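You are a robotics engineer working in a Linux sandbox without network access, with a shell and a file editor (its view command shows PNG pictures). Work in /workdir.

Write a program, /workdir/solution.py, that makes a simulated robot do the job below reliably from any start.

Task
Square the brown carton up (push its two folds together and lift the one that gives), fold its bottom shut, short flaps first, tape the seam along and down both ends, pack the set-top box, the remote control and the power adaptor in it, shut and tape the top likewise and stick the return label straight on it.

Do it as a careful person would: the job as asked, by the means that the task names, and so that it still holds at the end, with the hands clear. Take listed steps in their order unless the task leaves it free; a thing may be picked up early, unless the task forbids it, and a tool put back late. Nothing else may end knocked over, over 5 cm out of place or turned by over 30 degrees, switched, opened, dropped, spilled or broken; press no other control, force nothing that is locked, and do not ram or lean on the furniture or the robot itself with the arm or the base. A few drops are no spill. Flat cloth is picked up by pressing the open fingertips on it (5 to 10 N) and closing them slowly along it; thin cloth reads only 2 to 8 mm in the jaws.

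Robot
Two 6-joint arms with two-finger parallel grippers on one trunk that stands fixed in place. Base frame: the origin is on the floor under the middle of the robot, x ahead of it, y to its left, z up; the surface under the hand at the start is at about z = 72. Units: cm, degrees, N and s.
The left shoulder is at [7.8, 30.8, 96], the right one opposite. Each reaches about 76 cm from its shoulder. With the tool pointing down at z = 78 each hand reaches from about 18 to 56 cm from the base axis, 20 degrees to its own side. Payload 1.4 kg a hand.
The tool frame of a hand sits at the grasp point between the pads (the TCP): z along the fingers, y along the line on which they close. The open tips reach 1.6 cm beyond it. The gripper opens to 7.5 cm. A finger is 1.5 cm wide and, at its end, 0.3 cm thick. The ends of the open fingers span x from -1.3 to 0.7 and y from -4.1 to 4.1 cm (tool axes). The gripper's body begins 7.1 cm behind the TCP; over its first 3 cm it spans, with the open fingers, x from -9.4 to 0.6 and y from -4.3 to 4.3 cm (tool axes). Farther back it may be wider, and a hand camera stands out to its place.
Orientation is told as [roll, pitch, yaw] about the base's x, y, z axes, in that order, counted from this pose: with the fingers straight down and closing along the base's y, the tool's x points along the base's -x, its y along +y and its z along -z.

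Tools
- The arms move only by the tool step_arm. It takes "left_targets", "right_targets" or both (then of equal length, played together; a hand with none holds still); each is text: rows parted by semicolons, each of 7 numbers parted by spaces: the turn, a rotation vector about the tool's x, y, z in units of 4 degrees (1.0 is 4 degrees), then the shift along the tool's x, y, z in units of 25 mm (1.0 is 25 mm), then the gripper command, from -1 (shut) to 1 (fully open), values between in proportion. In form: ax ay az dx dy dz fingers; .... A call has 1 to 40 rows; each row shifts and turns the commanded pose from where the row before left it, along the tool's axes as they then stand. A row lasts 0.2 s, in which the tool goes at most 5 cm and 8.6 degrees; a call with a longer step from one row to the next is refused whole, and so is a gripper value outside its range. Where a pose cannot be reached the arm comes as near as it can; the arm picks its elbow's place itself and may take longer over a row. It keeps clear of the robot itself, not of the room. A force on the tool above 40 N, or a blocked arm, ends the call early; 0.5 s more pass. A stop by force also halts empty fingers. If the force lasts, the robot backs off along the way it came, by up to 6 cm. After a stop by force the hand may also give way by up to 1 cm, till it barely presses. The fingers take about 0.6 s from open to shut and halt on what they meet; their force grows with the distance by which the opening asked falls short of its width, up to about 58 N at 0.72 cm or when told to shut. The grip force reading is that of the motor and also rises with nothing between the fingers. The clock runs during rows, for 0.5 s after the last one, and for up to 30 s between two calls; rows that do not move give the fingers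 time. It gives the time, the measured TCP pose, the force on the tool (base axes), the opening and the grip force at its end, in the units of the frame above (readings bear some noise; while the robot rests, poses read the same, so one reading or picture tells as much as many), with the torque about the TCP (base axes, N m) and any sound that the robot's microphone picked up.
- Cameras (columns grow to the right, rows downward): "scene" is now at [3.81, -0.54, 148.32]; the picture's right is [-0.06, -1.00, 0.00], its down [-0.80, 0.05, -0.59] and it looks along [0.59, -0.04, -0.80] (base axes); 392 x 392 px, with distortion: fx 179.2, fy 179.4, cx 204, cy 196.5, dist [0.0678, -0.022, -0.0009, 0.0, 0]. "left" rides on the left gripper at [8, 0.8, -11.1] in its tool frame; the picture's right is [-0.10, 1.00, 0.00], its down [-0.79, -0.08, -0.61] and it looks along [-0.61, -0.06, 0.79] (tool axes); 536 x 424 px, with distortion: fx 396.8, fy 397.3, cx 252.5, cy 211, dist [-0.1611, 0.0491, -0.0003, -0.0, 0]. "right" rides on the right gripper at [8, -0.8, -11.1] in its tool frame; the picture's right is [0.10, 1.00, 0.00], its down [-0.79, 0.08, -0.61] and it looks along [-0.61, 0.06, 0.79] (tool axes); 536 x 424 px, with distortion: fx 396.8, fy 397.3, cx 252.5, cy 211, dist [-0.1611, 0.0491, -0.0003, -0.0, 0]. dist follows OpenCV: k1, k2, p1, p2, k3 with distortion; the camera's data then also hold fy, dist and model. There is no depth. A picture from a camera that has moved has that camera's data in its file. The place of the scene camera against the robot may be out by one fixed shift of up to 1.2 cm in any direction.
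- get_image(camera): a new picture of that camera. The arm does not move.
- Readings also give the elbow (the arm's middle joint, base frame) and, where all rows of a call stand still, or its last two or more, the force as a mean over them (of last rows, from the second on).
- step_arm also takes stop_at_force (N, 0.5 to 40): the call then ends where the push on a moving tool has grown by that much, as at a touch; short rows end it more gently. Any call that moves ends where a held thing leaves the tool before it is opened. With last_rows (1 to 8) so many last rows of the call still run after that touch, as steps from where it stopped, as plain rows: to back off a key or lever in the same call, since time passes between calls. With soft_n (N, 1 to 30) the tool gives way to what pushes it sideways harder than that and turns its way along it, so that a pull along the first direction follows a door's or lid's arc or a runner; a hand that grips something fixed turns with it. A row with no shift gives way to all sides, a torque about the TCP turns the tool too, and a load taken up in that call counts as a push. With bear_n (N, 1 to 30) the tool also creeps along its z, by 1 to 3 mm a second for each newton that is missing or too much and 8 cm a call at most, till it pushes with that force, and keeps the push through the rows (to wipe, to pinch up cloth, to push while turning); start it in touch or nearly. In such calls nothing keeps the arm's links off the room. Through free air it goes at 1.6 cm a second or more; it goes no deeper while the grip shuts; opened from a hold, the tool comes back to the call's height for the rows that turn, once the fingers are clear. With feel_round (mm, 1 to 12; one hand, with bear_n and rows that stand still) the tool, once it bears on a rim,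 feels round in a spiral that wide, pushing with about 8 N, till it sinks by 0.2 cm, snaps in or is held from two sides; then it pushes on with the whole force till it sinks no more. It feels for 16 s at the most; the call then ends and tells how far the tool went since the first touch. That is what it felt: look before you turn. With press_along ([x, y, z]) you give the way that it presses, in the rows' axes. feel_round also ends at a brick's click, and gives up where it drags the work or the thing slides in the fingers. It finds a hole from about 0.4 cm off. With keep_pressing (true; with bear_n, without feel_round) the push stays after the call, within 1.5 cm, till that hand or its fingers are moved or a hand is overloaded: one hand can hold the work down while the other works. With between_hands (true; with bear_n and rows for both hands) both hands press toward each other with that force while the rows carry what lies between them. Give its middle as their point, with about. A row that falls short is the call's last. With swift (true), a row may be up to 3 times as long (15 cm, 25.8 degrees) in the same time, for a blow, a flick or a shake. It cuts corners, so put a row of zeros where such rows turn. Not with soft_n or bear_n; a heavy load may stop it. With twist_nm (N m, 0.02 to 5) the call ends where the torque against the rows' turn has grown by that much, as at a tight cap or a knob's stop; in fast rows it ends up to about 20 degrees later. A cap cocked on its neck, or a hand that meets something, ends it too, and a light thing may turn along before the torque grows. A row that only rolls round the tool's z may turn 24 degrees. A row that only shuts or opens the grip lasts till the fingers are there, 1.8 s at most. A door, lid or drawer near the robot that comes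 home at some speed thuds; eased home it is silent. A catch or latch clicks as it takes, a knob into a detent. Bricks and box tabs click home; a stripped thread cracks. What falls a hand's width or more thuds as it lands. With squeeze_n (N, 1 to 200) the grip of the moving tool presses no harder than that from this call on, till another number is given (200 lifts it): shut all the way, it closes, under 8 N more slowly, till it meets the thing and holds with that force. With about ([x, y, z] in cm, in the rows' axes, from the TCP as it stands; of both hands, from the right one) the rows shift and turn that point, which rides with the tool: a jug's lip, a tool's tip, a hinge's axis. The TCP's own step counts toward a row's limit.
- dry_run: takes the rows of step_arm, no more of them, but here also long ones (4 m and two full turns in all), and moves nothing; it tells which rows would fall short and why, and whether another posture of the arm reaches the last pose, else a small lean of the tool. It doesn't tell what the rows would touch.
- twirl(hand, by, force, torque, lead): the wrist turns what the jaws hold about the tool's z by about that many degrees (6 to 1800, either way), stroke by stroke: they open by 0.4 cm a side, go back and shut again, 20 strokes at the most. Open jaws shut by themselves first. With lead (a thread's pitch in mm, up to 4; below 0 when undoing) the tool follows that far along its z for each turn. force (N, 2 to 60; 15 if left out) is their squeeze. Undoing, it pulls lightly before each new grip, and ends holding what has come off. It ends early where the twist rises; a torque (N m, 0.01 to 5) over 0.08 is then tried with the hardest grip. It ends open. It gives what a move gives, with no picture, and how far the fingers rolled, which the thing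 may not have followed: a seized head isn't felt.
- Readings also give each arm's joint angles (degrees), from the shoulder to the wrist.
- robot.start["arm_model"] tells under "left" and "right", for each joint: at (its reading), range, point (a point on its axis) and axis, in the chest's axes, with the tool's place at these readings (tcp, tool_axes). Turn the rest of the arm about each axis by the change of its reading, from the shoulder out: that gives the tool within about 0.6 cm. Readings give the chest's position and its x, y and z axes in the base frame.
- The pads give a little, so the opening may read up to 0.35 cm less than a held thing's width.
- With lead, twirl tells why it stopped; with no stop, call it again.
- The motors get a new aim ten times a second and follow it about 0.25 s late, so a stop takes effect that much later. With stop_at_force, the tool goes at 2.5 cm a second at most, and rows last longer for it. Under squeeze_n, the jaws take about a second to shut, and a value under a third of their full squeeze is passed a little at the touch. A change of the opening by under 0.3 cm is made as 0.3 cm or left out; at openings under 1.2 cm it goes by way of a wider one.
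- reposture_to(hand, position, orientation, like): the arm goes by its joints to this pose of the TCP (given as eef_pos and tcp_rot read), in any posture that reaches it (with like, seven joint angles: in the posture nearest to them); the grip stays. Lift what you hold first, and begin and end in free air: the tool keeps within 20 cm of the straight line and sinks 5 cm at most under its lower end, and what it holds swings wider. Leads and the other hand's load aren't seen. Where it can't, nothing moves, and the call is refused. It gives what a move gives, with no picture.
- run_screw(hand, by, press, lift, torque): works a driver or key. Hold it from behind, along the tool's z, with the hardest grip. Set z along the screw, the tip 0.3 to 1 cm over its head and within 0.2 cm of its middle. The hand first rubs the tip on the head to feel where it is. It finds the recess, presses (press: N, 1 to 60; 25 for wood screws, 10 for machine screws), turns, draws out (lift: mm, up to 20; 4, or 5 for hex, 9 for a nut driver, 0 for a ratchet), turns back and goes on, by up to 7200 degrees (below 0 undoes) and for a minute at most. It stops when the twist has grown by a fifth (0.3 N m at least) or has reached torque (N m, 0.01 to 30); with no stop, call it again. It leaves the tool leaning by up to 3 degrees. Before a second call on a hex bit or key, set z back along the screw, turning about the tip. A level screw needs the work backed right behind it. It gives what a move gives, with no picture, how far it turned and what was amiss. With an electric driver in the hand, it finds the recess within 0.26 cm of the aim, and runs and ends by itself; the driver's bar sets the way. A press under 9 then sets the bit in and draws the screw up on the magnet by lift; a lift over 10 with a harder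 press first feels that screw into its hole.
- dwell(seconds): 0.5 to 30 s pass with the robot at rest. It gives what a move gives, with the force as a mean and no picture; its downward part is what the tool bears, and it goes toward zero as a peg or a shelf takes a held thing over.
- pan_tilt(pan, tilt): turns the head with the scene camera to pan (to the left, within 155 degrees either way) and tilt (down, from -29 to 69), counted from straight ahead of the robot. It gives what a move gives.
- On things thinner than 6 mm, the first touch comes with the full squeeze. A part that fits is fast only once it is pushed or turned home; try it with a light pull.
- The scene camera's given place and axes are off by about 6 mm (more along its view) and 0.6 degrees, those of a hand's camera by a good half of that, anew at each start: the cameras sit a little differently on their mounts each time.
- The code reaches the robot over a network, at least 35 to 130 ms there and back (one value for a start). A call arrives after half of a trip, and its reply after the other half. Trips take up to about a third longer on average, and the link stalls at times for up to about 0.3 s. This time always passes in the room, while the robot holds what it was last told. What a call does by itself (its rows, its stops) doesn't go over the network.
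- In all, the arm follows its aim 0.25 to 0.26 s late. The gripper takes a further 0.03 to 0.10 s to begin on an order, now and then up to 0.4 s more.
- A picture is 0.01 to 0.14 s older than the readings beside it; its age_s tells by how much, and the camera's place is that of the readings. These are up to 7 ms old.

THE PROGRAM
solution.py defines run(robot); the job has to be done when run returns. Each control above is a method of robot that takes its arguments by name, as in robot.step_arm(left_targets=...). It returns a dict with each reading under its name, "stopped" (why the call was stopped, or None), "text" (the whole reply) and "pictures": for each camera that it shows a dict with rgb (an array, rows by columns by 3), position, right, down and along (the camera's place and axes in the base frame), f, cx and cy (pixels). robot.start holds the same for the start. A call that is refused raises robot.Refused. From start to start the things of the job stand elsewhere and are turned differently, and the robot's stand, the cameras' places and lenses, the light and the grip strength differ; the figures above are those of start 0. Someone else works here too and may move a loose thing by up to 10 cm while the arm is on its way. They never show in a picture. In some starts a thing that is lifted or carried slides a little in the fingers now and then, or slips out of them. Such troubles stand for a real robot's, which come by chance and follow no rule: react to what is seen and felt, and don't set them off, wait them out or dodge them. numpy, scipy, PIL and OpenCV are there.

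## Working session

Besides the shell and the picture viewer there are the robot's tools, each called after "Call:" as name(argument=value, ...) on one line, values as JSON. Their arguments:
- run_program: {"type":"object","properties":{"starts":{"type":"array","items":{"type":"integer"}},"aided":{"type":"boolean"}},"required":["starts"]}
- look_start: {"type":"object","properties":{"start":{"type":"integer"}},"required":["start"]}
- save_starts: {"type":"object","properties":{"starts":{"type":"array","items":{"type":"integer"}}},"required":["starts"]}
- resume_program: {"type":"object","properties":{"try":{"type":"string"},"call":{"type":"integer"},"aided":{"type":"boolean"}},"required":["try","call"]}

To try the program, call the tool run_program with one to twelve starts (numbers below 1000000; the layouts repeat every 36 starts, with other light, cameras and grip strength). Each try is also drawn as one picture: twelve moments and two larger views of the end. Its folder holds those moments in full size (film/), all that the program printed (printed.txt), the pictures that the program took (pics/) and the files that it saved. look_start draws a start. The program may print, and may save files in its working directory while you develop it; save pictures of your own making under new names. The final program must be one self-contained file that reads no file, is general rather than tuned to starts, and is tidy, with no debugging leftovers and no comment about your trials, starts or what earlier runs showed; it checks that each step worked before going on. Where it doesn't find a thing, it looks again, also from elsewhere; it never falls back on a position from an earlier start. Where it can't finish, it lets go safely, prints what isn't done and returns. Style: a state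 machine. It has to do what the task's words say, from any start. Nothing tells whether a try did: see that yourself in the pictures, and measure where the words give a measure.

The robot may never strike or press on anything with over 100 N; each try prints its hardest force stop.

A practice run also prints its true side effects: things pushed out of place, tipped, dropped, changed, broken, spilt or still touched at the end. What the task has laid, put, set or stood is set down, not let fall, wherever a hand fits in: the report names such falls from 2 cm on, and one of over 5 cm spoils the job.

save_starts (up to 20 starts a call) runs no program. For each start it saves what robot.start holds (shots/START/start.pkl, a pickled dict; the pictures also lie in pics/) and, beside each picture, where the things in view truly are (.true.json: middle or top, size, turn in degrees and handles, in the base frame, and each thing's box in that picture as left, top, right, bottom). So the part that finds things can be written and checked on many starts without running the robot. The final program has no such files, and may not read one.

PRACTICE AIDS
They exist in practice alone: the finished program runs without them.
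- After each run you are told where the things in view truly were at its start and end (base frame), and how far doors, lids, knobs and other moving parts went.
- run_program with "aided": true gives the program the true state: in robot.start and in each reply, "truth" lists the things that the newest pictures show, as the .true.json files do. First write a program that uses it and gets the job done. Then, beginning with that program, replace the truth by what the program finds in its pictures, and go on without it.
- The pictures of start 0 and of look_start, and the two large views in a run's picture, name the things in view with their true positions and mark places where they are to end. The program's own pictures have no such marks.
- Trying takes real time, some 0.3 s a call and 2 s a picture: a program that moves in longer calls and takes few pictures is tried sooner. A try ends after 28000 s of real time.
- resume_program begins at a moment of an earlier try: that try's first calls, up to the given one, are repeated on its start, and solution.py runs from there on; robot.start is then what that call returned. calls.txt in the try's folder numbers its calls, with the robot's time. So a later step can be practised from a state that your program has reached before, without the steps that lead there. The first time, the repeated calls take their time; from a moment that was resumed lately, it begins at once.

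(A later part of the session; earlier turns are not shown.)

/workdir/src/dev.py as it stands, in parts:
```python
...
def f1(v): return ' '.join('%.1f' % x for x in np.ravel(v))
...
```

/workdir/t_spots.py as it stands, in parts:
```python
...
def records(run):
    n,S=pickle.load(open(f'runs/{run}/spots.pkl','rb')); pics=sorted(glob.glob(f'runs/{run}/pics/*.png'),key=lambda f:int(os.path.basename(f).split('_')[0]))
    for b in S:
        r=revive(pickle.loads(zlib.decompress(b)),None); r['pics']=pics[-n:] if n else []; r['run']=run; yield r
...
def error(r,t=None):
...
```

Call:
run_program(starts=[63,28,15,17,18,19], aided=true)

```text
start 63: the program ran to its end; ended at 548 s after 333 calls; force stops 0; side effects: none; picture: runs/166_start63/film.png
truly, at the start (base frame, cm): set-top box middle [45.2, 11.5, 73.4], turned -2.0 degrees; brown carton inside top [42.0, -12.9, 79.8], turned -69.0 degrees; remote control middle [54.1, 19.7, 73.0], turned 178.0 degrees; power adaptor middle [68.7, -9.1, 73.5], turned -105.0 degrees; return label middle [67.3, 15.1, 79.5], turned -87.0 degrees; brown carton right bottom flap middle [44.9, -31.7, 72.4], turned to -0.0 degrees (shut 90.0, open 0.0); brown carton back bottom flap middle [43.2, -28.5, 73.1], turned to 0.0 degrees (shut 90.0, open 0.0); blue tape gun middle [57.3, -43.6, 74.9], turned 22.0 degrees; brown carton back wall middle [51.3, -25.4, 73.1], turned to 178.0 degrees (shut 90.0, open 0.0)
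truly, at the end (base frame, cm): power adaptor middle [53.0, -48.3, 73.5], turned -156.0 degrees; brown carton back bottom flap middle [31.0, -11.2, 87.5], turned to 0.4 degrees (shut 90.0, open 0.0); brown carton back wall middle [39.5, -12.8, 87.5], turned to 88.4 degrees (shut 90.0, open 0.0)
truly, parts that move: brown carton right bottom flap turns from 90 (shut) to 0 (open) degrees: -0 at the start, -0 to 0.1 on the way, 0.1 at the end; brown carton back bottom flap turns from 90 (shut) to 0 (open) degrees: 0 at the start, 0 to 0.4 on the way, 0.4 at the end; brown carton back wall turns from 90 (shut) to 0 (open) degrees: 178 at the start, 45 to 178 on the way, 88.4 at the end; brown carton left top flap turns from 90 (shut) to 0 (open) degrees: 0 at the start, 0 to 0 on the way, 0 at the end; brown carton left wall turns from 90 (shut) to 0 (open) degrees: 2 at the start, 2 to 135 on the way, 91.6 at the end; brown carton front top flap turns from 90 (shut) to 0 (open) degrees: 0 at the start, 0 to 1.4 on the way, 1.2 at the end; brown carton left bottom flap turns from 90 (shut) to 0 (open) degrees: 0 at the start, 0 to 1.2 on the way, 1.2 at the end; brown carton front bottom flap turns from 90 (shut) to 0 (open) degrees: 0 at the start, 0 to 1.2 on the way, 0.6 at the end
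gauge 0.7 0.8
40 stow_gun; 64 make_room: flat e[0.1 -0.1 -0.4] w2
78 make_room: flat e[0.1 -0.1 -0.4] w2
92 make_room: flat e[0.1 -0.1 -0.4] w2
120 make_room: flat e[0.1 -0.1 -0.4] w2
122 square: ?
147 tumble: T0 @47,-13,85 e[0.6 1.7 -0.1 2.5] w93/96 f-,0,-,0
163 tumble: T0 @47,-15,85 e[0.6 0.0 -0.1 0.1] w91/99 f-,0,-,0
178 tumble: T0 @47,-15,85 e[1.2 -0.0 -0.1 1.3] w91/96 f-,0,-,0
192 tumble: T0 @47,-15,85 e[0.8 2.4 -0.1 3.0] w93/95 f-,0,1,0
207 tumble: T0 @47,-15,85 e[0.5 0.4 -0.1 1.9] w91/98 f-,0,-,0
222 tumble: T0 @47,-15,85 e[0.3 0.1 -0.1 0.1] w91/103 f-,0,-,0
tumble: the carton has been moved
239 tumble: T0 @47,-17,85 e[0.2 -1.5 -0.1 -0.2] w91/103 f-,0,-,0
251 tumble: T0 @47,-15,85 e[0.7 1.8 -0.1 4.2] w93/95 f-,0,0,0
267 tumble: T0 @47,-15,85 e[0.4 0.1 -0.1 0.7] w91/97 f-,0,-,0
283 tumble: T0 @47,-15,85 e[0.7 -0.3 -0.1 -0.4] w92/95 f-,0,-,0
297 tumble: T0 @47,-15,85 e[-0.2 0.1 -0.1 3.0] w92/97 f-,0,-,0
314 tumble: T0 @47,-13,85 e[6.9 -0.7 -0.1 5.4] w92/96 f-,0,-,0
Not done: shut and tape its bottom

start 28: the program ran to its end; ended at 782 s after 493 calls; force stops 0; side effects: none; picture: runs/166_start28/film.png
truly, at the start (base frame, cm): brown carton middle [37.8, -25.1, 72.2], turned -77.0 degrees; set-top box middle [34.1, 3.4, 73.4], turned -62.0 degrees; brown carton inside top [33.7, -26.0, 79.8], turned -77.0 degrees; remote control middle [48.4, 7.6, 73.0], turned 176.0 degrees; power adaptor middle [46.2, -0.8, 73.5], turned -65.0 degrees; return label middle [59.4, -6.5, 79.5], turned -73.0 degrees; brown carton back bottom flap middle [32.7, -41.6, 73.1], turned to 0.0 degrees (shut 90.0, open 0.0); brown carton front bottom flap middle [29.4, -27.0, 72.2], turned to 0.0 degrees (shut 90.0, open 0.0); brown carton left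 bottom flap middle [29.0, -23.5, 72.8], turned to 0.0 degrees (shut 90.0, open 0.0); brown carton back wall middle [41.1, -39.7, 73.1], turned to 178.0 degrees (shut 90.0, open 0.0); brown carton left wall middle [37.0, -21.6, 72.8], turned to 2.0 degrees (shut 90.0, open 0.0); brown carton back top flap middle [49.6, -37.8, 73.1], turned to 0.0 degrees (shut 90.0, open 0.0); brown carton front top flap middle [46.2, -23.2, 72.2], turned to 0.0 degrees (shut 90.0, open 0.0); brown carton left top flap middle [45.1, -19.8, 72.8], turned to 0.0 degrees (shut 90.0, open 0.0); blue tape gun middle [53.7, -62.5, 74.9], turned 12.0 degrees
truly, at the end (base frame, cm): brown carton middle [40.3, -21.7, 84.4], turned -36.0 degrees; brown carton inside top [44.8, -15.6, 88.6], turned -36.0 degrees; power adaptor middle [33.5, -65.4, 73.5], turned -60.0 degrees; return label middle [59.4, -6.5, 79.5], turned -73.0 degrees; brown carton front bottom flap middle [42.1, -19.3, 91.5], turned to 53.4 degrees (shut 90.0, open 0.0); blue tape gun middle [44.1, -73.5, 74.9], turned -115.0 degrees; brown carton right bottom flap middle [51.1, -20.0, 88.7], turned to 92.2 degrees (shut 90.0, open 0.0); brown carton right wall middle [54.1, -22.4, 84.4], turned to 87.4 degrees (shut 90.0, open 0.0); brown carton left bottom flap middle [39.0, -11.5, 88.1], turned to 101.3 degrees (shut 90.0, open 0.0); brown carton back bottom flap middle [48.1, -12.2, 91.5], turned to 53.3 degrees (shut 90.0, open 0.0); brown carton right top flap middle [54.1, -22.4, 76.2], turned to -0.0 degrees (shut 90.0, open 0.0)
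truly, parts that move: brown carton back bottom flap turns from 90 (shut) to 0 (open) degrees: 0 at the start, -2.8 to 90.4 on the way, 53.3 at the end; brown carton front bottom flap turns from 90 (shut) to 0 (open) degrees: 0 at the start, -2.4 to 90.6 on the way, 53.4 at the end; brown carton left bottom flap turns from 90 (shut) to 0 (open) degrees: 0 at the start, 0 to 166.7 on the way, 101.3 at the end; brown carton back wall turns from 90 (shut) to 0 (open) degrees: 178 at the start, 45 to 178 on the way, 92.6 at the end; brown carton left wall turns from 90 (shut) to 0 (open) degrees: 2 at the start, 2 to 135 on the way, 87.4 at the end; brown carton back top flap turns from 90 (shut) to 0 (open) degrees: 0 at the start, -1.8 to 2 on the way, 1.6 at the end; brown carton front top flap turns from 90 (shut) to 0 (open) degrees: 0 at the start, 0 to 2.9 on the way, 1.4 at the end; brown carton left top flap turns from 90 (shut) to 0 (open) degrees: 0 at the start, 0 to 0 on the way, -0 at the end
gauge -1.6 -1.2
40 stow_gun; 63 make_room: flat e[0.0 0.0 -1.8] w2
88 make_room: flat e[0.0 -0.0 -1.7] w2
90 square: T0 @37,-22,98 e[0.4 0.2 -0.1 -1.2] w93/95 f-0,-0,0,0
115 tumble: T0 @43,-17,85 e[0.6 -0.0 -4.6 -3.9] w86/95 f-,-0,0,0
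128 tumble: T1 @43,-17,91 e[0.3 0.1 0.0 2.0] w86/84 f-,-0,0,0
#146 right the arm is stretched; short by 1.1 cm and ; 130 fetch_gun; lag-2.5..0.1>152 160 fold_short: T1 @43,-17,90 e[1.2 0.4 0.0 2.2] w87/90 f-,98,1,-1
lag-0.8..0.0>90 lag-0.8..-0.1>90 187 fold_long: T1 @43,-17,148 e[-0.6 -0.2 0.0 5.0] w87/90 f102,92,53,53
b0.7 b-2.2 tape: the tape has not stuck to the end wall
STOP 279 F 0.7 -2.6 1.3 / -3.9 3.9 1.1 row 1 (right hand): the arm was blocked
234 tape: T1 @44,-17,143 e[0.1 0.3 0.0 -1.0] w87/90 f102,92,53,53
b0.1 b0.7 tape: the tape has not stuck to the end wall
283 tape: T1 @44,-17,142 e[0.7 0.1 0.0 -1.3] w87/90 f101,92,53,53
tape: the carton has been moved
339 tape: T1 @44,-16,140 e[0.8 0.5 0.0 -2.7] w87/90 f101,92,53,53
tape: the carton has been moved
373 tape: T1 @44,-17,141 e[0.7 0.3 0.0 -2.2] w87/90 f101,92,53,53
b0.5 b-2.2 ROLL aim -7.5 1.8 3.9 now -12.9 -0.1 0.6 shift -0.5 1.8 -2.2 push 0.0 0.0 -7.0 #447 snap; tape: the gun has met something
406 tape: T1 @44,-17,144 e[0.2 0.2 0.0 -0.1] w87/90 f101,92,53,53
tape: the carton has been moved
458 tape: T1 @44,-17,141 e[0.8 0.4 0.0 -3.0] w87/90 f101,92,53,53
Not done: shut and tape its bottom

start 15: the program ran to its end; ended at 1295 s after 802 calls; force stops 0; side effects: none; picture: runs/166_start15/film.png
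truly, at the start (base frame, cm): brown carton middle [50.7, -10.5, 72.2], turned -82.0 degrees; set-top box middle [42.2, 16.5, 73.4], turned 115.0 degrees; brown carton inside top [46.5, -11.1, 79.8], turned -82.0 degrees; remote control middle [58.1, 18.8, 73.0], turned 171.0 degrees; power adaptor middle [60.3, 9.5, 73.5], turned -86.0 degrees; return label middle [71.5, 13.6, 79.5], turned -110.0 degrees; brown carton left bottom flap middle [42.0, -8.2, 72.8], turned to 0.0 degrees (shut 90.0, open 0.0); brown carton front bottom flap middle [42.2, -11.7, 72.2], turned to 0.0 degrees (shut 90.0, open 0.0); brown carton back bottom flap middle [44.3, -26.6, 73.1], turned to 0.0 degrees (shut 90.0, open 0.0); brown carton left wall middle [50.2, -7.0, 72.8], turned to 2.0 degrees (shut 90.0, open 0.0); brown carton back wall middle [52.9, -25.3, 73.1], turned to 178.0 degrees (shut 90.0, open 0.0); brown carton left top flap middle [58.3, -5.8, 72.8], turned to 0.0 degrees (shut 90.0, open 0.0); brown carton front top flap middle [59.2, -9.2, 72.2], turned to 0.0 degrees (shut 90.0, open 0.0); brown carton back top flap middle [61.4, -24.1, 73.1], turned to 0.0 degrees (shut 90.0, open 0.0)
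truly, at the end (base frame, cm): return label middle [65.1, 15.7, 72.4], turned -109.0 degrees; brown carton back wall middle [40.4, -24.4, 77.0], turned to 92.5 degrees (shut 90.0, open 0.0); blue tape gun middle [55.9, -53.9, 74.9], turned 22.0 degrees
truly, parts that move: brown carton left bottom flap turns from 90 (shut) to 0 (open) degrees: 0 at the start, 0 to 169.9 on the way, 89.8 at the end; brown carton front bottom flap turns from 90 (shut) to 0 (open) degrees: 0 at the start, 0 to 90.7 on the way, 90 at the end; brown carton back bottom flap turns from 90 (shut) to 0 (open) degrees: 0 at the start, 0 to 90.4 on the way, 90.1 at the end; brown carton left wall turns from 90 (shut) to 0 (open) degrees: 2 at the start, 2 to 135 on the way, 87.5 at the end; brown carton back wall turns from 90 (shut) to 0 (open) degrees: 178 at the start, 45 to 178 on the way, 92.5 at the end; brown carton left top flap turns from 90 (shut) to 0 (open) degrees: 0 at the start, 0 to 167.9 on the way, 102.3 at the end; brown carton front top flap turns from 90 (shut) to 0 (open) degrees: 0 at the start, -0.1 to 90.6 on the way, 90.6 at the end; brown carton back top flap turns from 90 (shut) to 0 (open) degrees: 0 at the start, -10.3 to 90.5 on the way, 90.3 at the end
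gauge -0.8 -0.9
40 stow_gun; 62 make_room: flat e[-0.1 -0.0 -1.3] w2
76 make_room: flat e[-0.0 -0.0 -1.3] w2
78 square: T0 @48,-11,91 e[0.1 0.1 -0.1 0.0] w93/93 f-,0,-,0
105 tumble: T0 @45,-15,85 e[0.2 0.4 -4.6 -3.9] w86/93 f-,0,0,0
119 tumble: T1 @45,-15,90 e[0.2 0.3 0.0 1.3] w86/85 f-,0,0,0
121 fetch_gun; lag-2.5..-0.1>152 146 fold_short: T1 @45,-15,90 e[0.4 0.6 0.0 2.7] w89/90 f-,94,2,0
lag-1.2..0.6>90 lag-1.3..1.0>90 a long flap does not go down
170 fold_long: T1 @42,-21,137 e[-0.1 1.3 0.0 -2.8] w87/90 f103,94,53,6
lag-0.8..0.1>90 217 fold_long: T1 @44,-18,140 e[-0.8 -0.1 0.0 5.2] w87/90 f103,94,54,53
b0.0 b0.0 b-0.5 #344 snap; 256 tape: T1 @46,-17,132 e[0.7 1.3 0.0 -3.5] w87/90 f103,94,91,90
347 check_tape: T1 @45,-18,137 e[0.1 -0.1 0.0 2.2] w87/90 f103,94,91,90
357 tumble: T1 @49,-15,95 e[0.2 0.2 4.7 -1.3] w87/90 f-,93,-,-
383 tumble: T2 @45,-15,85 e[0.4 0.2 2.8 1.3] w87/90 f-,-0,-,1
396 tumble: T3 @45,-15,86 e[0.1 0.2 0.2 2.4] w87/90 f-,-0,-,1
398 pack: T3 @45,-15,87 e[1.5 -0.3 0.2 -0.6] w87/90 f-0,-2,0,1 set[-0.3 -3.4 2.2 -1]
449 pack: T3 @44,-15,89 e[-0.3 0.5 0.2 -1.1] w87/90 f-0,-2,1,1 set[-0.9 -2.7 2.1 1] rem[0.3 3.7 1.7 1]
509 pack: T3 @44,-15,92 e[0.1 0.0 0.2 2.1] w87/90 f-0,-2,1,1 set[-0.3 -3.2 2.1 -2] rem[0.4 3.2 1.7 -2] pow[-0.8 -2.9 5.0 -89]
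559 pack: T3 @44,-15,92 e[0.2 0.1 0.2 2.1] w87/90 f-,-2,-,1 set[-0.3 -3.2 2.1 -2] rem[0.4 3.2 1.7 -2] pow[-0.8 -2.9 5.0 -89]
lag-2.9..-0.1>152 560 fold_short: T3 @44,-15,93 e[-0.3 0.2 0.2 3.8] w87/90 f-,97,-,1
lag-0.8..-0.0>90 lag-0.9..-0.0>90 584 fold_long: T3 @44,-19,135 e[-0.7 0.3 0.2 1.4] w88/90 f102,97,53,53
b0.2 b-0.1 b-0.1 #707 snap, rip; #708 snap; 631 tape: T3 @45,-19,132 e[0.1 0.6 0.2 -1.1] w88/90 f102,97,91,90
711 check_tape: T3 @45,-20,135 e[0.3 -0.1 0.2 1.4] w88/90 f102,97,91,90
peel: the label feeder has been moved
720 peel; 729 peel; 748 stick; peel: the label feeder has been moved
761 peel; peel: the label feeder has been moved
770 peel; peel: the label feeder is not to be seen
781 peel; peel: the label feeder has been moved
792 peel; Not done: stick the label on

start 17: the program ran to its end; ended at 847 s after 536 calls; force stops 0; side effects: none; picture: runs/166_start17/film.png
truly, at the start (base frame, cm): brown carton middle [42.0, -24.9, 72.2], turned -75.0 degrees; set-top box middle [36.2, -6.5, 73.4], turned 13.0 degrees; brown carton inside top [37.9, -26.0, 79.8], turned -75.0 degrees; remote control middle [35.9, 4.8, 73.0], turned 16.0 degrees; power adaptor middle [52.2, -3.4, 73.5], turned -176.0 degrees; return label middle [61.9, 1.9, 79.5], turned -93.0 degrees; brown carton left bottom flap middle [33.1, -23.6, 72.8], turned to 0.0 degrees (shut 90.0, open 0.0); brown carton front bottom flap middle [33.6, -27.1, 72.2], turned to 0.0 degrees (shut 90.0, open 0.0); brown carton left wall middle [41.1, -21.5, 72.8], turned to 2.0 degrees (shut 90.0, open 0.0); brown carton left top flap middle [49.1, -19.4, 72.8], turned to 0.0 degrees (shut 90.0, open 0.0); brown carton back bottom flap middle [37.4, -41.6, 73.1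], turned to 0.0 degrees (shut 90.0, open 0.0); brown carton front top flap middle [50.3, -22.7, 72.2], turned to 0.0 degrees (shut 90.0, open 0.0); brown carton back wall middle [45.8, -39.4, 73.1], turned to 178.0 degrees (shut 90.0, open 0.0); brown carton back top flap middle [54.1, -37.2, 73.1], turned to 0.0 degrees (shut 90.0, open 0.0)
truly, at the end (base frame, cm): brown carton middle [51.5, -14.3, 77.0], turned -96.0 degrees; remote control middle [48.2, -13.0, 73.7], turned 87.0 degrees; power adaptor middle [30.0, -71.5, 73.5], turned 166.0 degrees; return label middle [61.9, 1.9, 79.5], turned -93.0 degrees; blue tape gun middle [51.3, -66.9, 74.9], turned -106.0 degrees; brown carton back wall middle [36.2, -13.4, 77.0], turned to 92.6 degrees (shut 90.0, open 0.0)
truly, parts that move: brown carton left bottom flap turns from 90 (shut) to 0 (open) degrees: 0 at the start, 0 to 166.4 on the way, 90 at the end; brown carton front bottom flap turns from 90 (shut) to 0 (open) degrees: 0 at the start, -1.7 to 90.6 on the way, 90.3 at the end; brown carton left wall turns from 90 (shut) to 0 (open) degrees: 2 at the start, 2 to 135 on the way, 87.4 at the end; brown carton left top flap turns from 90 (shut) to 0 (open) degrees: 0 at the start, 0 to 0.4 on the way, 0.3 at the end; brown carton back bottom flap turns from 90 (shut) to 0 (open) degrees: 0 at the start, -2 to 90.4 on the way, 90.2 at the end; brown carton front top flap turns from 90 (shut) to 0 (open) degrees: 0 at the start, 0 to 2.1 on the way, 0.1 at the end; brown carton back wall turns from 90 (shut) to 0 (open) degrees: 178 at the start, 45 to 178 on the way, 92.6 at the end; brown carton back top flap turns from 90 (shut) to 0 (open) degrees: 0 at the start, -1.5 to 1.6 on the way, -0.1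 at the end
gauge -1.0 -0.8
40 stow_gun; 67 make_room: flat e[0.0 0.0 -0.9] w2
make_room: the left hand finds no place to look from
96 make_room: flat e[0.0 -0.0 -0.9] w2
130 make_room: flat e[0.0 0.0 -0.7] w2
144 make_room: flat e[0.0 -0.0 -0.7] w2
146 square: T0 @44,-16,91 e[0.3 0.0 -0.1 -0.2] w93/94 f-,-0,0,0
171 tumble: T0 @45,-15,85 e[0.4 0.2 -4.6 -2.1] w88/96 f-,-0,0,0
185 tumble: T1 @45,-15,89 e[0.5 0.1 0.0 2.1] w88/86 f-,-0,0,0
187 fetch_gun; lag-2.5..-0.2>152 215 fold_short: T1 @45,-15,90 e[0.7 0.5 0.0 4.2] w87/90 f-,102,1,-1
lag-0.9..0.2>90 lag-0.8..0.1>90 240 fold_long: T1 @44,-18,140 e[0.0 -0.1 0.0 1.5] w87/90 f101,94,53,53
b0.3 b0.7 b-0.5 #372 snap; 290 tape: T1 @45,-17,137 e[0.5 1.3 0.0 -4.5] w87/90 f101,94,90,90
375 check_tape: T1 @45,-19,143 e[0.2 -0.2 0.0 1.7] w87/90 f101,94,90,90
385 tumble: T1 @45,-15,95 e[0.4 0.3 4.7 -0.8] w87/90 f-,92,-,-
418 tumble: T2 @45,-15,85 e[0.8 -0.1 2.8 1.3] w87/90 f-,-0,-,1
436 tumble: T3 @44,-15,86 e[0.3 0.1 0.2 2.6] w87/90 f-,-0,-,1
438 pack: T3 @45,-15,85 e[1.9 -0.2 0.2 0.8] w87/90 f0,-0,0,-0 set[-0.6 -3.9 2.2 0]
472 pack: T3 @44,-15,86 e[0.9 -0.1 0.2 1.7] w87/90 f0,-0,0,-0 set[-0.6 -3.3 2.1 1] rem[1.2 3.4 1.7 1]
pack: the power adaptor is out of reach
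502 pack: T3 @43,-15,87 e[0.4 0.1 0.2 2.4] w87/90 f-,-0,-,-0 set[-0.7 -2.8 2.1 0] rem[1.0 3.9 1.7 0]
pack: the power adaptor is out of reach
508 pack: T3 @43,-15,87 e[0.5 0.1 0.2 2.7] w87/90 f-,-0,-,-0 set[-0.6 -2.9 2.1 0] rem[1.0 3.9 1.7 0]
pack: the power adaptor is out of reach
514 pack: T3 @43,-15,87 e[0.4 0.1 0.2 2.6] w87/90 f-,-0,-,-0 set[-0.7 -2.8 2.1 0] rem[1.0 3.9 1.7 0]
pack: the power adaptor is out of reach
520 pack: T3 @43,-15,87 e[0.4 0.1 0.2 2.8] w87/90 f-,-0,-,-0 set[-0.7 -2.8 2.1 -0] rem[1.0 3.9 1.7 -0]
pack: the power adaptor is out of reach
526 pack: T3 @43,-15,87 e[0.5 0.1 0.2 2.8] w87/90 f-,-0,-,-0 set[-0.6 -2.9 2.1 -0] rem[1.0 3.9 1.7 -0]
pack: the power adaptor is out of reach
gave up
532 pack: T3 @43,-15,87 e[0.4 0.1 0.2 2.6] w87/90 f-,-0,-,-0 set[-0.6 -2.8 2.1 0] rem[1.0 3.9 1.7 0]
Not done: pack the power adaptor

start 18: the program ran to its end; ended at 1262 s after 788 calls; force stops 0; side effects: none; picture: runs/166_start18/film.png
truly, at the start (base frame, cm): set-top box middle [38.7, 11.0, 73.4], turned 14.0 degrees; brown carton inside top [51.4, -6.8, 79.8], turned -112.0 degrees; remote control middle [42.7, 21.2, 73.0], turned -173.0 degrees; power adaptor middle [54.7, 19.8, 73.5], turned -97.0 degrees; return label middle [63.6, 12.9, 79.5], turned -101.0 degrees; brown carton back bottom flap middle [41.6, -19.0, 73.1], turned to 0.0 degrees (shut 90.0, open 0.0); brown carton back wall middle [49.6, -22.2, 73.1], turned to 178.0 degrees (shut 90.0, open 0.0); brown carton front bottom flap middle [47.3, -5.1, 72.2], turned to 0.0 degrees (shut 90.0, open 0.0); brown carton left bottom flap middle [48.9, -2.0, 72.8], turned to 0.0 degrees (shut 90.0, open 0.0); brown carton left wall middle [56.6, -5.1, 72.8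], turned to 2.0 degrees (shut 90.0, open 0.0); brown carton back top flap middle [57.6, -25.5, 73.1], turned to 0.0 degrees (shut 90.0, open 0.0); brown carton front top flap middle [63.3, -11.6, 72.2], turned to 0.0 degrees (shut 90.0, open 0.0); brown carton left top flap middle [64.2, -8.2, 72.8], turned to 0.0 degrees (shut 90.0, open 0.0); label feeder middle [66.8, 12.3, 75.7], turned -101.0 degrees; blue tape gun middle [51.4, -48.8, 74.9], turned 6.0 degrees
truly, at the end (base frame, cm): return label middle [43.9, -21.0, 82.0], turned -135.0 degrees; brown carton back wall middle [41.3, -24.0, 77.0], turned to 92.5 degrees (shut 90.0, open 0.0); blue tape gun middle [52.5, -48.6, 74.9], turned 7.0 degrees; brown carton back top flap middle [44.0, -21.3, 81.8], turned to 90.1 degrees (shut 90.0, open 0.0); brown carton right wall middle [54.4, -26.2, 77.0], turned to 87.5 degrees (shut 90.0, open 0.0); brown carton left top flap middle [41.3, -13.0, 80.6], turned to 102.3 degrees (shut 90.0, open 0.0); brown carton front top flap middle [49.0, -15.4, 81.8], turned to 90.3 degrees (shut 90.0, open 0.0)
truly, parts that move: brown carton back bottom flap turns from 90 (shut) to 0 (open) degrees: 0 at the start, -3.8 to 90.8 on the way, 90.2 at the end; brown carton back wall turns from 90 (shut) to 0 (open) degrees: 178 at the start, 45 to 178 on the way, 92.5 at the end; brown carton front bottom flap turns from 90 (shut) to 0 (open) degrees: 0 at the start, -3.3 to 90.7 on the way, 90 at the end; brown carton left bottom flap turns from 90 (shut) to 0 (open) degrees: 0 at the start, 0 to 169.1 on the way, 89.7 at the end; brown carton left wall turns from 90 (shut) to 0 (open) degrees: 2 at the start, 2 to 135 on the way, 87.5 at the end; brown carton back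 top flap turns from 90 (shut) to 0 (open) degrees: 0 at the start, -4.4 to 90.6 on the way, 90.1 at the end; brown carton front top flap turns from 90 (shut) to 0 (open) degrees: 0 at the start, -2.2 to 90.6 on the way, 90.3 at the end; brown carton left top flap turns from 90 (shut) to 0 (open) degrees: 0 at the start, 0 to 168 on the way, 102.3 at the end
gauge -1.3 -1.5
40 stow_gun; 64 make_room: flat e[0.1 0.1 -0.4] w2
78 make_room: flat e[0.1 0.1 -0.3] w2
80 square: T0 @46,-12,89 e[0.3 0.1 -0.1 0.3] w93/93 f-,0,-,0
104 tumble: T0 @43,-15,85 e[0.1 0.4 -4.6 -7.3] w82/95 f-,0,0,0
119 tumble: T1 @43,-15,94 e[0.4 0.1 0.0 2.0] w82/80 f-,0,0,0
121 fetch_gun; lag-2.4..0.2>152 149 fold_short: T1 @43,-15,95 e[0.4 0.6 0.0 2.3] w90/90 f-,94,1,-2
lag-0.7..0.0>90 lag-1.0..0.1>90 172 fold_long: T1 @44,-18,141 e[-0.5 -0.0 0.0 3.6] w90/90 f103,94,53,54
b-0.0 b-0.6 b-1.2 #311 snap; 220 tape: T1 @46,-17,134 e[0.5 1.2 0.0 -2.7] w88/90 f103,94,90,90
314 check_tape: T1 @45,-18,140 e[0.2 -0.1 0.0 2.6] w88/90 f103,94,90,90
324 tumble: T1 @45,-15,95 e[-0.1 -0.1 4.7 -3.0] w88/90 f-,93,-,-
353 tumble: T2 @45,-15,85 e[0.0 -0.0 2.8 -1.6] w88/90 f-,-0,-,1
365 tumble: T3 @45,-15,89 e[0.3 0.2 0.2 2.5] w88/90 f-,-0,-,1
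pack: the set-top box has been moved
367 pack: T3 @45,-15,89 e[0.2 0.2 0.2 2.2] w88/90 f-,-0,-,1 
384 pack: T3 @45,-15,89 e[1.0 0.2 0.2 2.3] w88/90 f-0,-0,-1,0 set[-0.2 -3.0 2.2 2]
432 pack: T3 @45,-15,89 e[0.6 0.0 0.2 1.5] w88/90 f-0,-0,-1,0 set[-0.1 -3.2 2.1 1] rem[0.0 3.7 1.7 0]
484 pack: T3 @44,-15,89 e[0.4 0.0 0.2 1.8] w88/90 f-0,-0,-1,0 set[-0.0 -3.0 2.1 1] rem[-0.0 3.9 1.7 0] pow[0.5 -3.5 5.0 -89]
535 pack: T3 @44,-15,89 e[0.4 0.1 0.2 1.8] w88/90 f-,-0,-,0 set[-0.0 -3.0 2.1 1] rem[-0.0 3.9 1.7 0] pow[0.5 -3.5 5.0 -89]
lag-2.6..0.0>152 536 fold_short: T3 @44,-15,89 e[0.3 0.1 0.2 2.3] w88/90 f-,98,-,1
lag-0.8..0.1>90 lag-0.8..-0.0>90 561 fold_long: T3 @45,-19,133 e[-0.2 0.2 0.2 1.5] w88/90 f102,98,54,53
b0.5 #655 snap, rip; b0.6 b-0.0 #700 snap, rip, snap, rip; #701 snap; 609 tape: T3 @45,-19,134 e[-0.2 1.0 0.2 -1.0] w88/90 f102,98,90,90
703 check_tape: T3 @45,-20,137 e[0.1 0.1 0.2 1.6] w88/90 f102,98,90,90
713 peel; 729 stick; 745 press: L[-0.0 -3.7 5.0] y-0 t0
761 return_gun; The carton is packed, taped and labelled.

start 19: the program ran to its end; ended at 1381 s after 885 calls; force stops 2, the hardest at 40 N; side effects: rt gun is still touched; picture: runs/166_start19/film.png
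truly, at the start (base frame, cm): brown carton middle [49.0, -18.7, 72.2], turned -90.0 degrees; set-top box middle [41.5, -0.7, 73.4], turned -4.0 degrees; brown carton inside top [44.8, -18.7, 79.8], turned -90.0 degrees; remote control middle [47.4, 8.5, 73.0], turned -18.0 degrees; power adaptor middle [53.1, -1.0, 73.5], turned -86.0 degrees; return label middle [63.8, 2.8, 79.5], turned -90.0 degrees; brown carton back bottom flap middle [40.4, -33.7, 73.1], turned to 0.0 degrees (shut 90.0, open 0.0); brown carton back wall middle [49.0, -33.7, 73.1], turned to 178.0 degrees (shut 90.0, open 0.0); brown carton front bottom flap middle [40.4, -18.7, 72.2], turned to 0.0 degrees (shut 90.0, open 0.0); brown carton left bottom flap middle [40.8, -15.2, 72.8], turned to 0.0 degrees (shut 90.0, open 0.0); brown carton back top flap middle [57.6, -33.7, 73.1], turned to 0.0 degrees (shut 90.0, open 0.0); brown carton left wall middle [49.0, -15.2, 72.8], turned to 2.0 degrees (shut 90.0, open 0.0); brown carton front top flap middle [57.6, -18.7, 72.2], turned to 0.0 degrees (shut 90.0, open 0.0); brown carton left top flap middle [57.2, -15.2, 72.8], turned to 0.0 degrees (shut 90.0, open 0.0); blue tape gun middle [53.4, -56.8, 74.9], turned 10.0 degrees
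truly, at the end (base frame, cm): power adaptor middle [45.0, -20.9, 77.0], turned -136.0 degrees; blue tape gun middle [55.6, -57.9, 76.3], turned -95.0 degrees; brown carton right wall middle [54.4, -26.7, 77.0], turned to 87.5 degrees (shut 90.0, open 0.0); brown carton back wall middle [41.4, -23.9, 77.0], turned to 92.5 degrees (shut 90.0, open 0.0); brown carton back top flap middle [44.2, -21.3, 81.8], turned to 90.3 degrees (shut 90.0, open 0.0); brown carton front top flap middle [49.5, -15.6, 81.8], turned to 90.3 degrees (shut 90.0, open 0.0); carton leaflet middle [86.9, -29.2, 85.3], turned -90.0 degrees; brown carton left bottom flap middle [42.0, -12.9, 72.5], turned to 89.7 degrees (shut 90.0, open 0.0); brown carton left top flap middle [42.0, -12.9, 81.3], turned to 91.4 degrees (shut 90.0, open 0.0); brown carton left wall middle [39.3, -10.2, 77.0], turned to 87.5 degrees (shut 90.0, open 0.0)
truly, parts that move: brown carton back bottom flap turns from 90 (shut) to 0 (open) degrees: 0 at the start, 0 to 90.8 on the way, 90.1 at the end; brown carton back wall turns from 90 (shut) to 0 (open) degrees: 178 at the start, 45 to 178 on the way, 92.5 at the end; brown carton front bottom flap turns from 90 (shut) to 0 (open) degrees: 0 at the start, 0 to 90.8 on the way, 90 at the end; brown carton left bottom flap turns from 90 (shut) to 0 (open) degrees: 0 at the start, 0 to 161.4 on the way, 89.7 at the end; brown carton back top flap turns from 90 (shut) to 0 (open) degrees: 0 at the start, -0.4 to 90.4 on the way, 90.3 at the end; brown carton left wall turns from 90 (shut) to 0 (open) degrees: 2 at the start, 2 to 135 on the way, 87.5 at the end; brown carton front top flap turns from 90 (shut) to 0 (open) degrees: 0 at the start, -2.2 to 90.4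 on the way, 90.3 at the end; brown carton left top flap turns from 90 (shut) to 0 (open) degrees: 0 at the start, 0 to 150.7 on the way, 91.4 at the end
2.4] w89/90 f98,95,2,0
lag-0.8..0.0>90 lag-0.8..-0.1>90 196 fold_long: T1 @45,-18,137 e[-0.3 0.3 0.0 1.3] w88/90 f98,95,54,54
b0.8 b1.1 b-0.2 #325 snap; 248 tape: T1 @45,-17,134 e[0.3 1.9 0.0 -4.2] w88/90 f98,95,90,90
328 check_tape: T1 @45,-19,141 e[0.0 -0.1 0.0 2.4] w88/90 f98,95,90,90
338 tumble: T1 @43,-15,95 e[-0.2 0.5 4.7 -0.1] w88/90 f-,94,90,-
368 tumble: T2 @45,-19,85 e[-0.2 0.3 2.8 1.3] w88/90 f-,-0,1,1
381 tumble: T3 @45,-19,87 e[0.3 0.2 0.2 3.1] w88/90 f-,-0,1,1
383 pack: T3 @46,-19,87 e[1.1 0.1 0.2 2.6] w88/90 f-0,-0,-1,0 set[0.1 -2.9 2.1 0]
413 pack: T3 @45,-19,86 e[-0.4 0.7 0.2 -3.2] w88/90 f-0,-0,1,0 set[-0.5 -2.3 2.1 5] rem[1.9 4.2 1.7 0]
442 pack: T3 @46,-20,90 e[0.3 0.2 0.2 1.3] w88/90 f-0,-0,1,0 set[0.1 -3.0 2.1 1] rem[2.0 3.6 1.7 -4] pow[-0.7 -3.3 5.0 90]
495 pack: T3 @46,-20,90 e[0.3 0.2 0.2 1.3] w88/90 f-,-0,1,0 set[0.1 -3.0 2.1 1] rem[2.0 3.6 1.7 -4] pow[-0.7 -3.3 5.0 90]
lag-2.3..-0.1>152 496 fold_short: T3 @46,-20,92 e[0.1 0.3 0.2 3.8] w88/90 f-,92,1,1
STOP 549 F -0.1 0.7 0.0 / 1.2 -1.3 -0.8 row 5 (left hand): the arm was blocked (hand on something outside)
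lag-0.9..-0.0>90 lag-0.8..0.0>90 522 fold_long: T3 @45,-19,135 e[-0.2 0.3 0.2 1.7] w88/90 f92,92,53,53
b0.7 #616 snap, rip; b-2.2 #627 snap, rip; ROLL aim -7.7 1.7 3.9 now -13.1 -0.0 1.7 shift -0.7 1.8 -2.2 push 0.0 0.0 -7.0 #628 snap; tape: the gun has met something
587 tape: T3 @45,-19,134 e[0.1 0.4 0.2 1.1] w88/90 f91,92,53,53
b0.5 #673 snap, rip; b1.2 #713 snap, rip; b0.6 #718 rip, snap; 639 tape: T3 @45,-19,134 e[0.2 0.4 0.2 1.4] w88/90 f91,92,90,90
the tape does not run all along the seam
721 check_tape: T3 @45,-20,134 e[0.1 0.1 0.2 1.9] w88/90 f91,92,90,90
b0.6 #764 snap, rip; b-2.2 #775 snap, rip; ROLL aim -7.6 1.3 3.9 now -13.1 -0.1 1.5 shift -0.6 1.5 -2.2 push 0.0 0.0 -7.0 #776 snap; tape: the gun has met something
730 tape: T3 @45,-19,133 e[-0.0 0.2 0.2 1.7] w88/90 f91,-,90,90
b0.6 #822 snap, rip; b-2.2 #833 snap, rip; ROLL aim -7.6 1.2 3.9 now -13.1 -0.1 1.7 shift -0.6 1.5 -2.2 push 0.0 0.0 -7.0 #834 snap; tape: the gun has met something
786 tape: T3 @46,-19,132 e[0.1 0.3 0.2 0.3] w88/90 f91,-,90,90
STOP 857 F 0.0 1.3 -0.4 / 1.3 -1.3 0.2 row 5 (left hand): the arm was blocked
STOP 879 F 0.4 0.4 0.0 / 3.8 -0.8 -4.8 row 6 (right hand): force at 40 N
tape: an arm was stopped
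STOP 884 F 0.5 0.4 0.0 / 11.3 -3.6 -6.9 row 1 (right hand): force at 40 N
letting go: an arm was stopped
845 tape: T3 @45,-19,134 e[0.1 0.1 0.2 1.6] w88/90 f91,-,90,90
Not done: stick the label on
```

```bash
cd /workdir && cat t_spots.py | head -40; sed -n '/^class Gun/,/^class Feeder/p' src/things.py; cat > t_x.py <<'E'
from t_spots import *
for run in ('161_start13','161_start14','166_start15','166_start17','166_start18','166_start19','166_start28'):
    out=[]
    for r in records(run):
        if isinstance(r['found'],Gun) and r['state']=='tape' and len(r['views'])>1:
            try: out.append('%d @%.0f,%.0f,%.0f e[%s]'%(r['n'],*r['found'].at[:2],r['found'].yaw,f1(error(r))))
            except Exception as e: out.append('?')
    print(run,' | '.join(out))
E
OMP_NUM_THREADS=1 python t_x.py
```

```text
from fake import *
NAMES={'tape gun':'blue tape gun','label feeder':'return label','label':'return label'}
def records(run):
    n,S=pickle.load(open(f'runs/{run}/spots.pkl','rb')); pics=sorted(glob.glob(f'runs/{run}/pics/*.png'),key=lambda f:int(os.path.basename(f).split('_')[0]))
    for b in S:
        r=revive(pickle.loads(zlib.decompress(b)),None); r['pics']=pics[-n:] if n else []; r['run']=run; yield r
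def views_of(r):
    out=[]
    for shot,at,R,op,col in r['views']:
        v=loadview(r['pics'][shot]); v.at,v.R=at,R; v.open=np.unpackbits(op)[:v.open.size].reshape(v.open.shape)>0; v.balance(col); out.append(v)
    return out
def error(r,t=None):
    t=t or r['found']; T=r['T']
    try:
        if isinstance(t,FlatCarton):
            q=T['brown carton inside']; d=t.at-vec(*q['top'])-4.2*heading(q['yaw']+90)-7.5*heading(q['yaw']); y=wrap(t.yaw-q['yaw'],180)
        elif isinstance(t,Carton):
            c,u,v,w=frame(T); d=t.centre-c; y=wrap(t.yaw-bearing(u),180)
        elif isinstance(t,Gun):
            q=T['blue tape gun']; d=t.at-vec(*q['centre']); y=wrap(t.yaw-q['yaw'],180)
        else:
            q=T[NAMES.get(t.name,t.name)]; d=t.at-vec(*q['centre']); y=wrap(t.yaw-q['yaw']-90*isinstance(t,Label),180)
    except Exception: return None
    d=level(d)-r['gauge']; return np.r_[(t.R.T@d)[:2],y]
if __name__=='__main__':
    lim=float(sys.argv[1]); by=collections.defaultdict(list)
    for run in sys.argv[2:]:
        for k,r in enumerate(records(run)):
            e=error(r)
            if e is None or r['state']=='survey': continue
            t=r['found']; key=(t.name[:7]+str(getattr(t,'tumbles','')),'far' if len(r['views'])==1 else 'near')
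            if r['quality']>=0.5: by[key].append(e)
            if key[1]=='near' and (norm(e[:2])>lim or abs(e[2])>4*lim) or r['quality']<0.5: print(run,k,r['n'],r['state'],*key,f1(e),'q%.2f'%r['quality'])
    for key,E in sorted(by.items()): E=np.array(E); print(*key,len(E),'mean',f1(E.mean(0)),'sd',f1(E.std(0)),'max',f1(np.abs(E).max(0)))
class Gun(Thing):
    """The tape gun on its side; its x runs from the handle to the roller."""

    name, height, spread = "tape gun", 75.5, (2.0, 2.0, 5.0)
    yaws = property(lambda self: self.yaw + np.arange(-90, 90, 4.0) if self.known else range(-180, 180, 4))
    BALLS = np.array([*[(a, -1.7, 0, 1.8) for a in range(-14, -1, 2)], (9, -2.5, 0, 3.2), (13.5, -4.5, 0, 2.7),
                      *[(*(vec(4.1, 1.1, z) + 4.2 * heading(a)), 1.1) for a in range(0, 360, 30) for z in (-1.8, 1.8)],
                      *[(x, y, -2.3, 0.6) for x in range(0, 15, 2) for y in (-1.8 - 0.3 * x, 0.5 - 0.3 * x, 2.5 - 0.3 * x)]])
    MIDDLE, ROLLER, HANDLE = 74.9, vec(14.15, -5.1, 0), vec(-5, -1.7, -0.3)
    TAPING = axes(leaning(-X, 15), X)
    hands, width, weight, middle = ("right",), 2.2, 5.0, vec(1.5, 0.1, 2.9)

    def holds(self):
        """The hold for taping, then those for carrying."""
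        for R in (self.TAPING, *(axes(leaning(-X, lean), -X) for lean in (20, 30, 38, 44, 50))):
            yield self.HANDLE + (self.MIDDLE - TABLE) * Z, R, self.width

    def tight_holds(self):
        """Holds that stand upright or lean over the roll."""
        for lean, flip in ((0, 1), (0, -1), (-14, 1), (-14, -1), (-25, 1), (15, -1), (28, 1)):
            yield self.HANDLE + (self.MIDDLE - TABLE) * Z, axes(leaning(-X, lean), flip * X), self.width

    def balls(self, step=None):
        return placed(self.BALLS, level(self.at, self.MIDDLE), self.R)

    def outline(self):
        hub = [np.array(sheet(-3.4, 3.4, 1.4, 77.4, 77.4)) @ turn(Z, a).T + (4.1, 1.1, 0) for a in range(0, 180, 45)]
        return np.r_[Block((-7.8, -1.85, self.MIDDLE), (12.8, 2.1, 2.6)).faces(), hub]

    def bulk(self):
        return [Block((-8.3, -1.7, self.MIDDLE), (14, 2.6, 3)), Block((4.1, 1.1, self.MIDDLE), (10.4, 10.4, 5.8)),
                Block((11.5, -3.2, self.MIDDLE), (8, 6.5, 5.8))]

    def surroundings(self):
        return [Block((-4, -1.7, TABLE), (28, 20, 8)).placed(self.at, self.R)]

    def look(self, view):
        return Look(view, ramp(-view.warmth, 0.15, 0.3), -view.warm)


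class Label(Thing):
    """Its x runs from the end that is pinched, and may be raised, to the other one."""

    name, spread, raised, pressed = "label", (2.0, 2.0, 8.0), 0.0, False
    yaws = property(lambda self: self.yaw + np.arange(-30, 31, 5.0))
    PINCH = -3.3 * X

    def outline(self):
        return np.array([sheet(-5 + 0.2 * self.raised, -1.7, 3, self.height + self.raised, self.height),
                         sheet(-1.7, 5, 3, self.height, self.height)])

    def point(self, spot):
        return level(self.at, self.height) + self.R @ spot

    def look(self, view):
        return white_look(view, level(self.at, self.height))


class Feeder(Label):
161_start13 261 @41,-60,12 e[-0.1 0.0 -0.8] | 265 @41,-60,11 e[-0.2 0.1 -1.9]
161_start14 278 @38,-54,12 e[-0.4 -0.0 -3.1] | 282 @38,-54,11 e[-0.4 0.0 -3.7] | 361 @38,-55,8 e[-0.4 -0.1 -2.8] | 364 @38,-55,7 e[-0.4 -0.0 -3.6] | 721 @38,-55,4 e[-0.3 0.1 -3.1] | 725 @38,-55,4 e[-0.3 0.0 -2.8] | 744 @38,-55,12 e[-0.4 -0.1 -3.1] | 748 @38,-55,11 e[-0.5 -0.0 -4.0] | 829 @38,-55,8 e[-0.3 -0.1 -2.6] | 833 @38,-55,8 e[-0.4 -0.0 -3.1]
166_start15 277 @53,-54,27 e[-0.7 0.1 -4.2] | 280 @53,-54,26 e[-0.7 0.1 -5.0] | 637 @54,-55,23 e[-0.8 0.1 -3.3] | 643 @54,-55,22 e[-0.8 0.1 -4.2]
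166_start17 298 @50,-67,-106 e[-0.6 -0.4 -3.3] | 304 @50,-67,-106 e[-0.7 -0.3 -2.5]
166_start18 242 @40,-56,12 e[-0.4 0.1 -3.9] | 246 @39,-56,12 e[-0.7 0.1 -4.4] | 629 @40,-57,9 e[-0.4 0.1 -3.4] | 635 @38,-57,10 e[-2.5 0.6 -1.6]
166_start19 254 @58,-59,-93 e[-0.4 -0.1 -3.6] | 260 @58,-58,-91 e[-1.0 0.0 -1.9] | 593 @58,-58,-92 e[-0.9 0.1 -1.0] | 596 @58,-58,-92 e[-1.1 -0.0 -1.4] | 647 @58,-59,-92 e[-0.9 0.2 -0.7] | 653 @57,-59,-93 e[-1.0 -0.1 -1.6] | 738 @57,-59,-94 e[-0.6 0.0 -1.6] | 744 @57,-59,-94 e[-1.3 -0.1 -2.2] | 794 @57,-59,-94 e[-0.9 0.2 -1.0] | 800 @57,-59,-95 e[-1.3 -0.1 -1.8] | 868 @57,-59,-95 e[-0.7 0.4 -0.3] | 874 @58,-60,-96 e[-0.6 0.5 -1.0]
166_start28 241 @43,-71,-119 e[-0.3 -0.6 -2.7] | 245 @43,-71,-118 e[-0.4 -0.7 -1.5] | 291 @42,-73,-115 e[-0.2 -0.7 -2.1] | 297 @42,-73,-115 e[-0.3 -0.9 -1.7] | 347 @42,-73,-110 e[-0.3 -0.9 -2.5] | 352 @42,-73,-112 e[-0.3 -1.2 -3.8] | 381 @42,-73,-114 e[-0.3 -1.0 -2.7] | 384 @41,-73,-114 e[-0.4 -1.1 -3.0] | 412 @41,-73,-115 e[-0.3 -1.0 -3.4] | 415 @41,-73,-115 e[-0.5 -1.0 -3.5] | 466 @42,-74,-116 e[-0.4 -0.9 -3.0] | 472 @42,-73,-116 e[-0.5 -0.9 -3.0]
```

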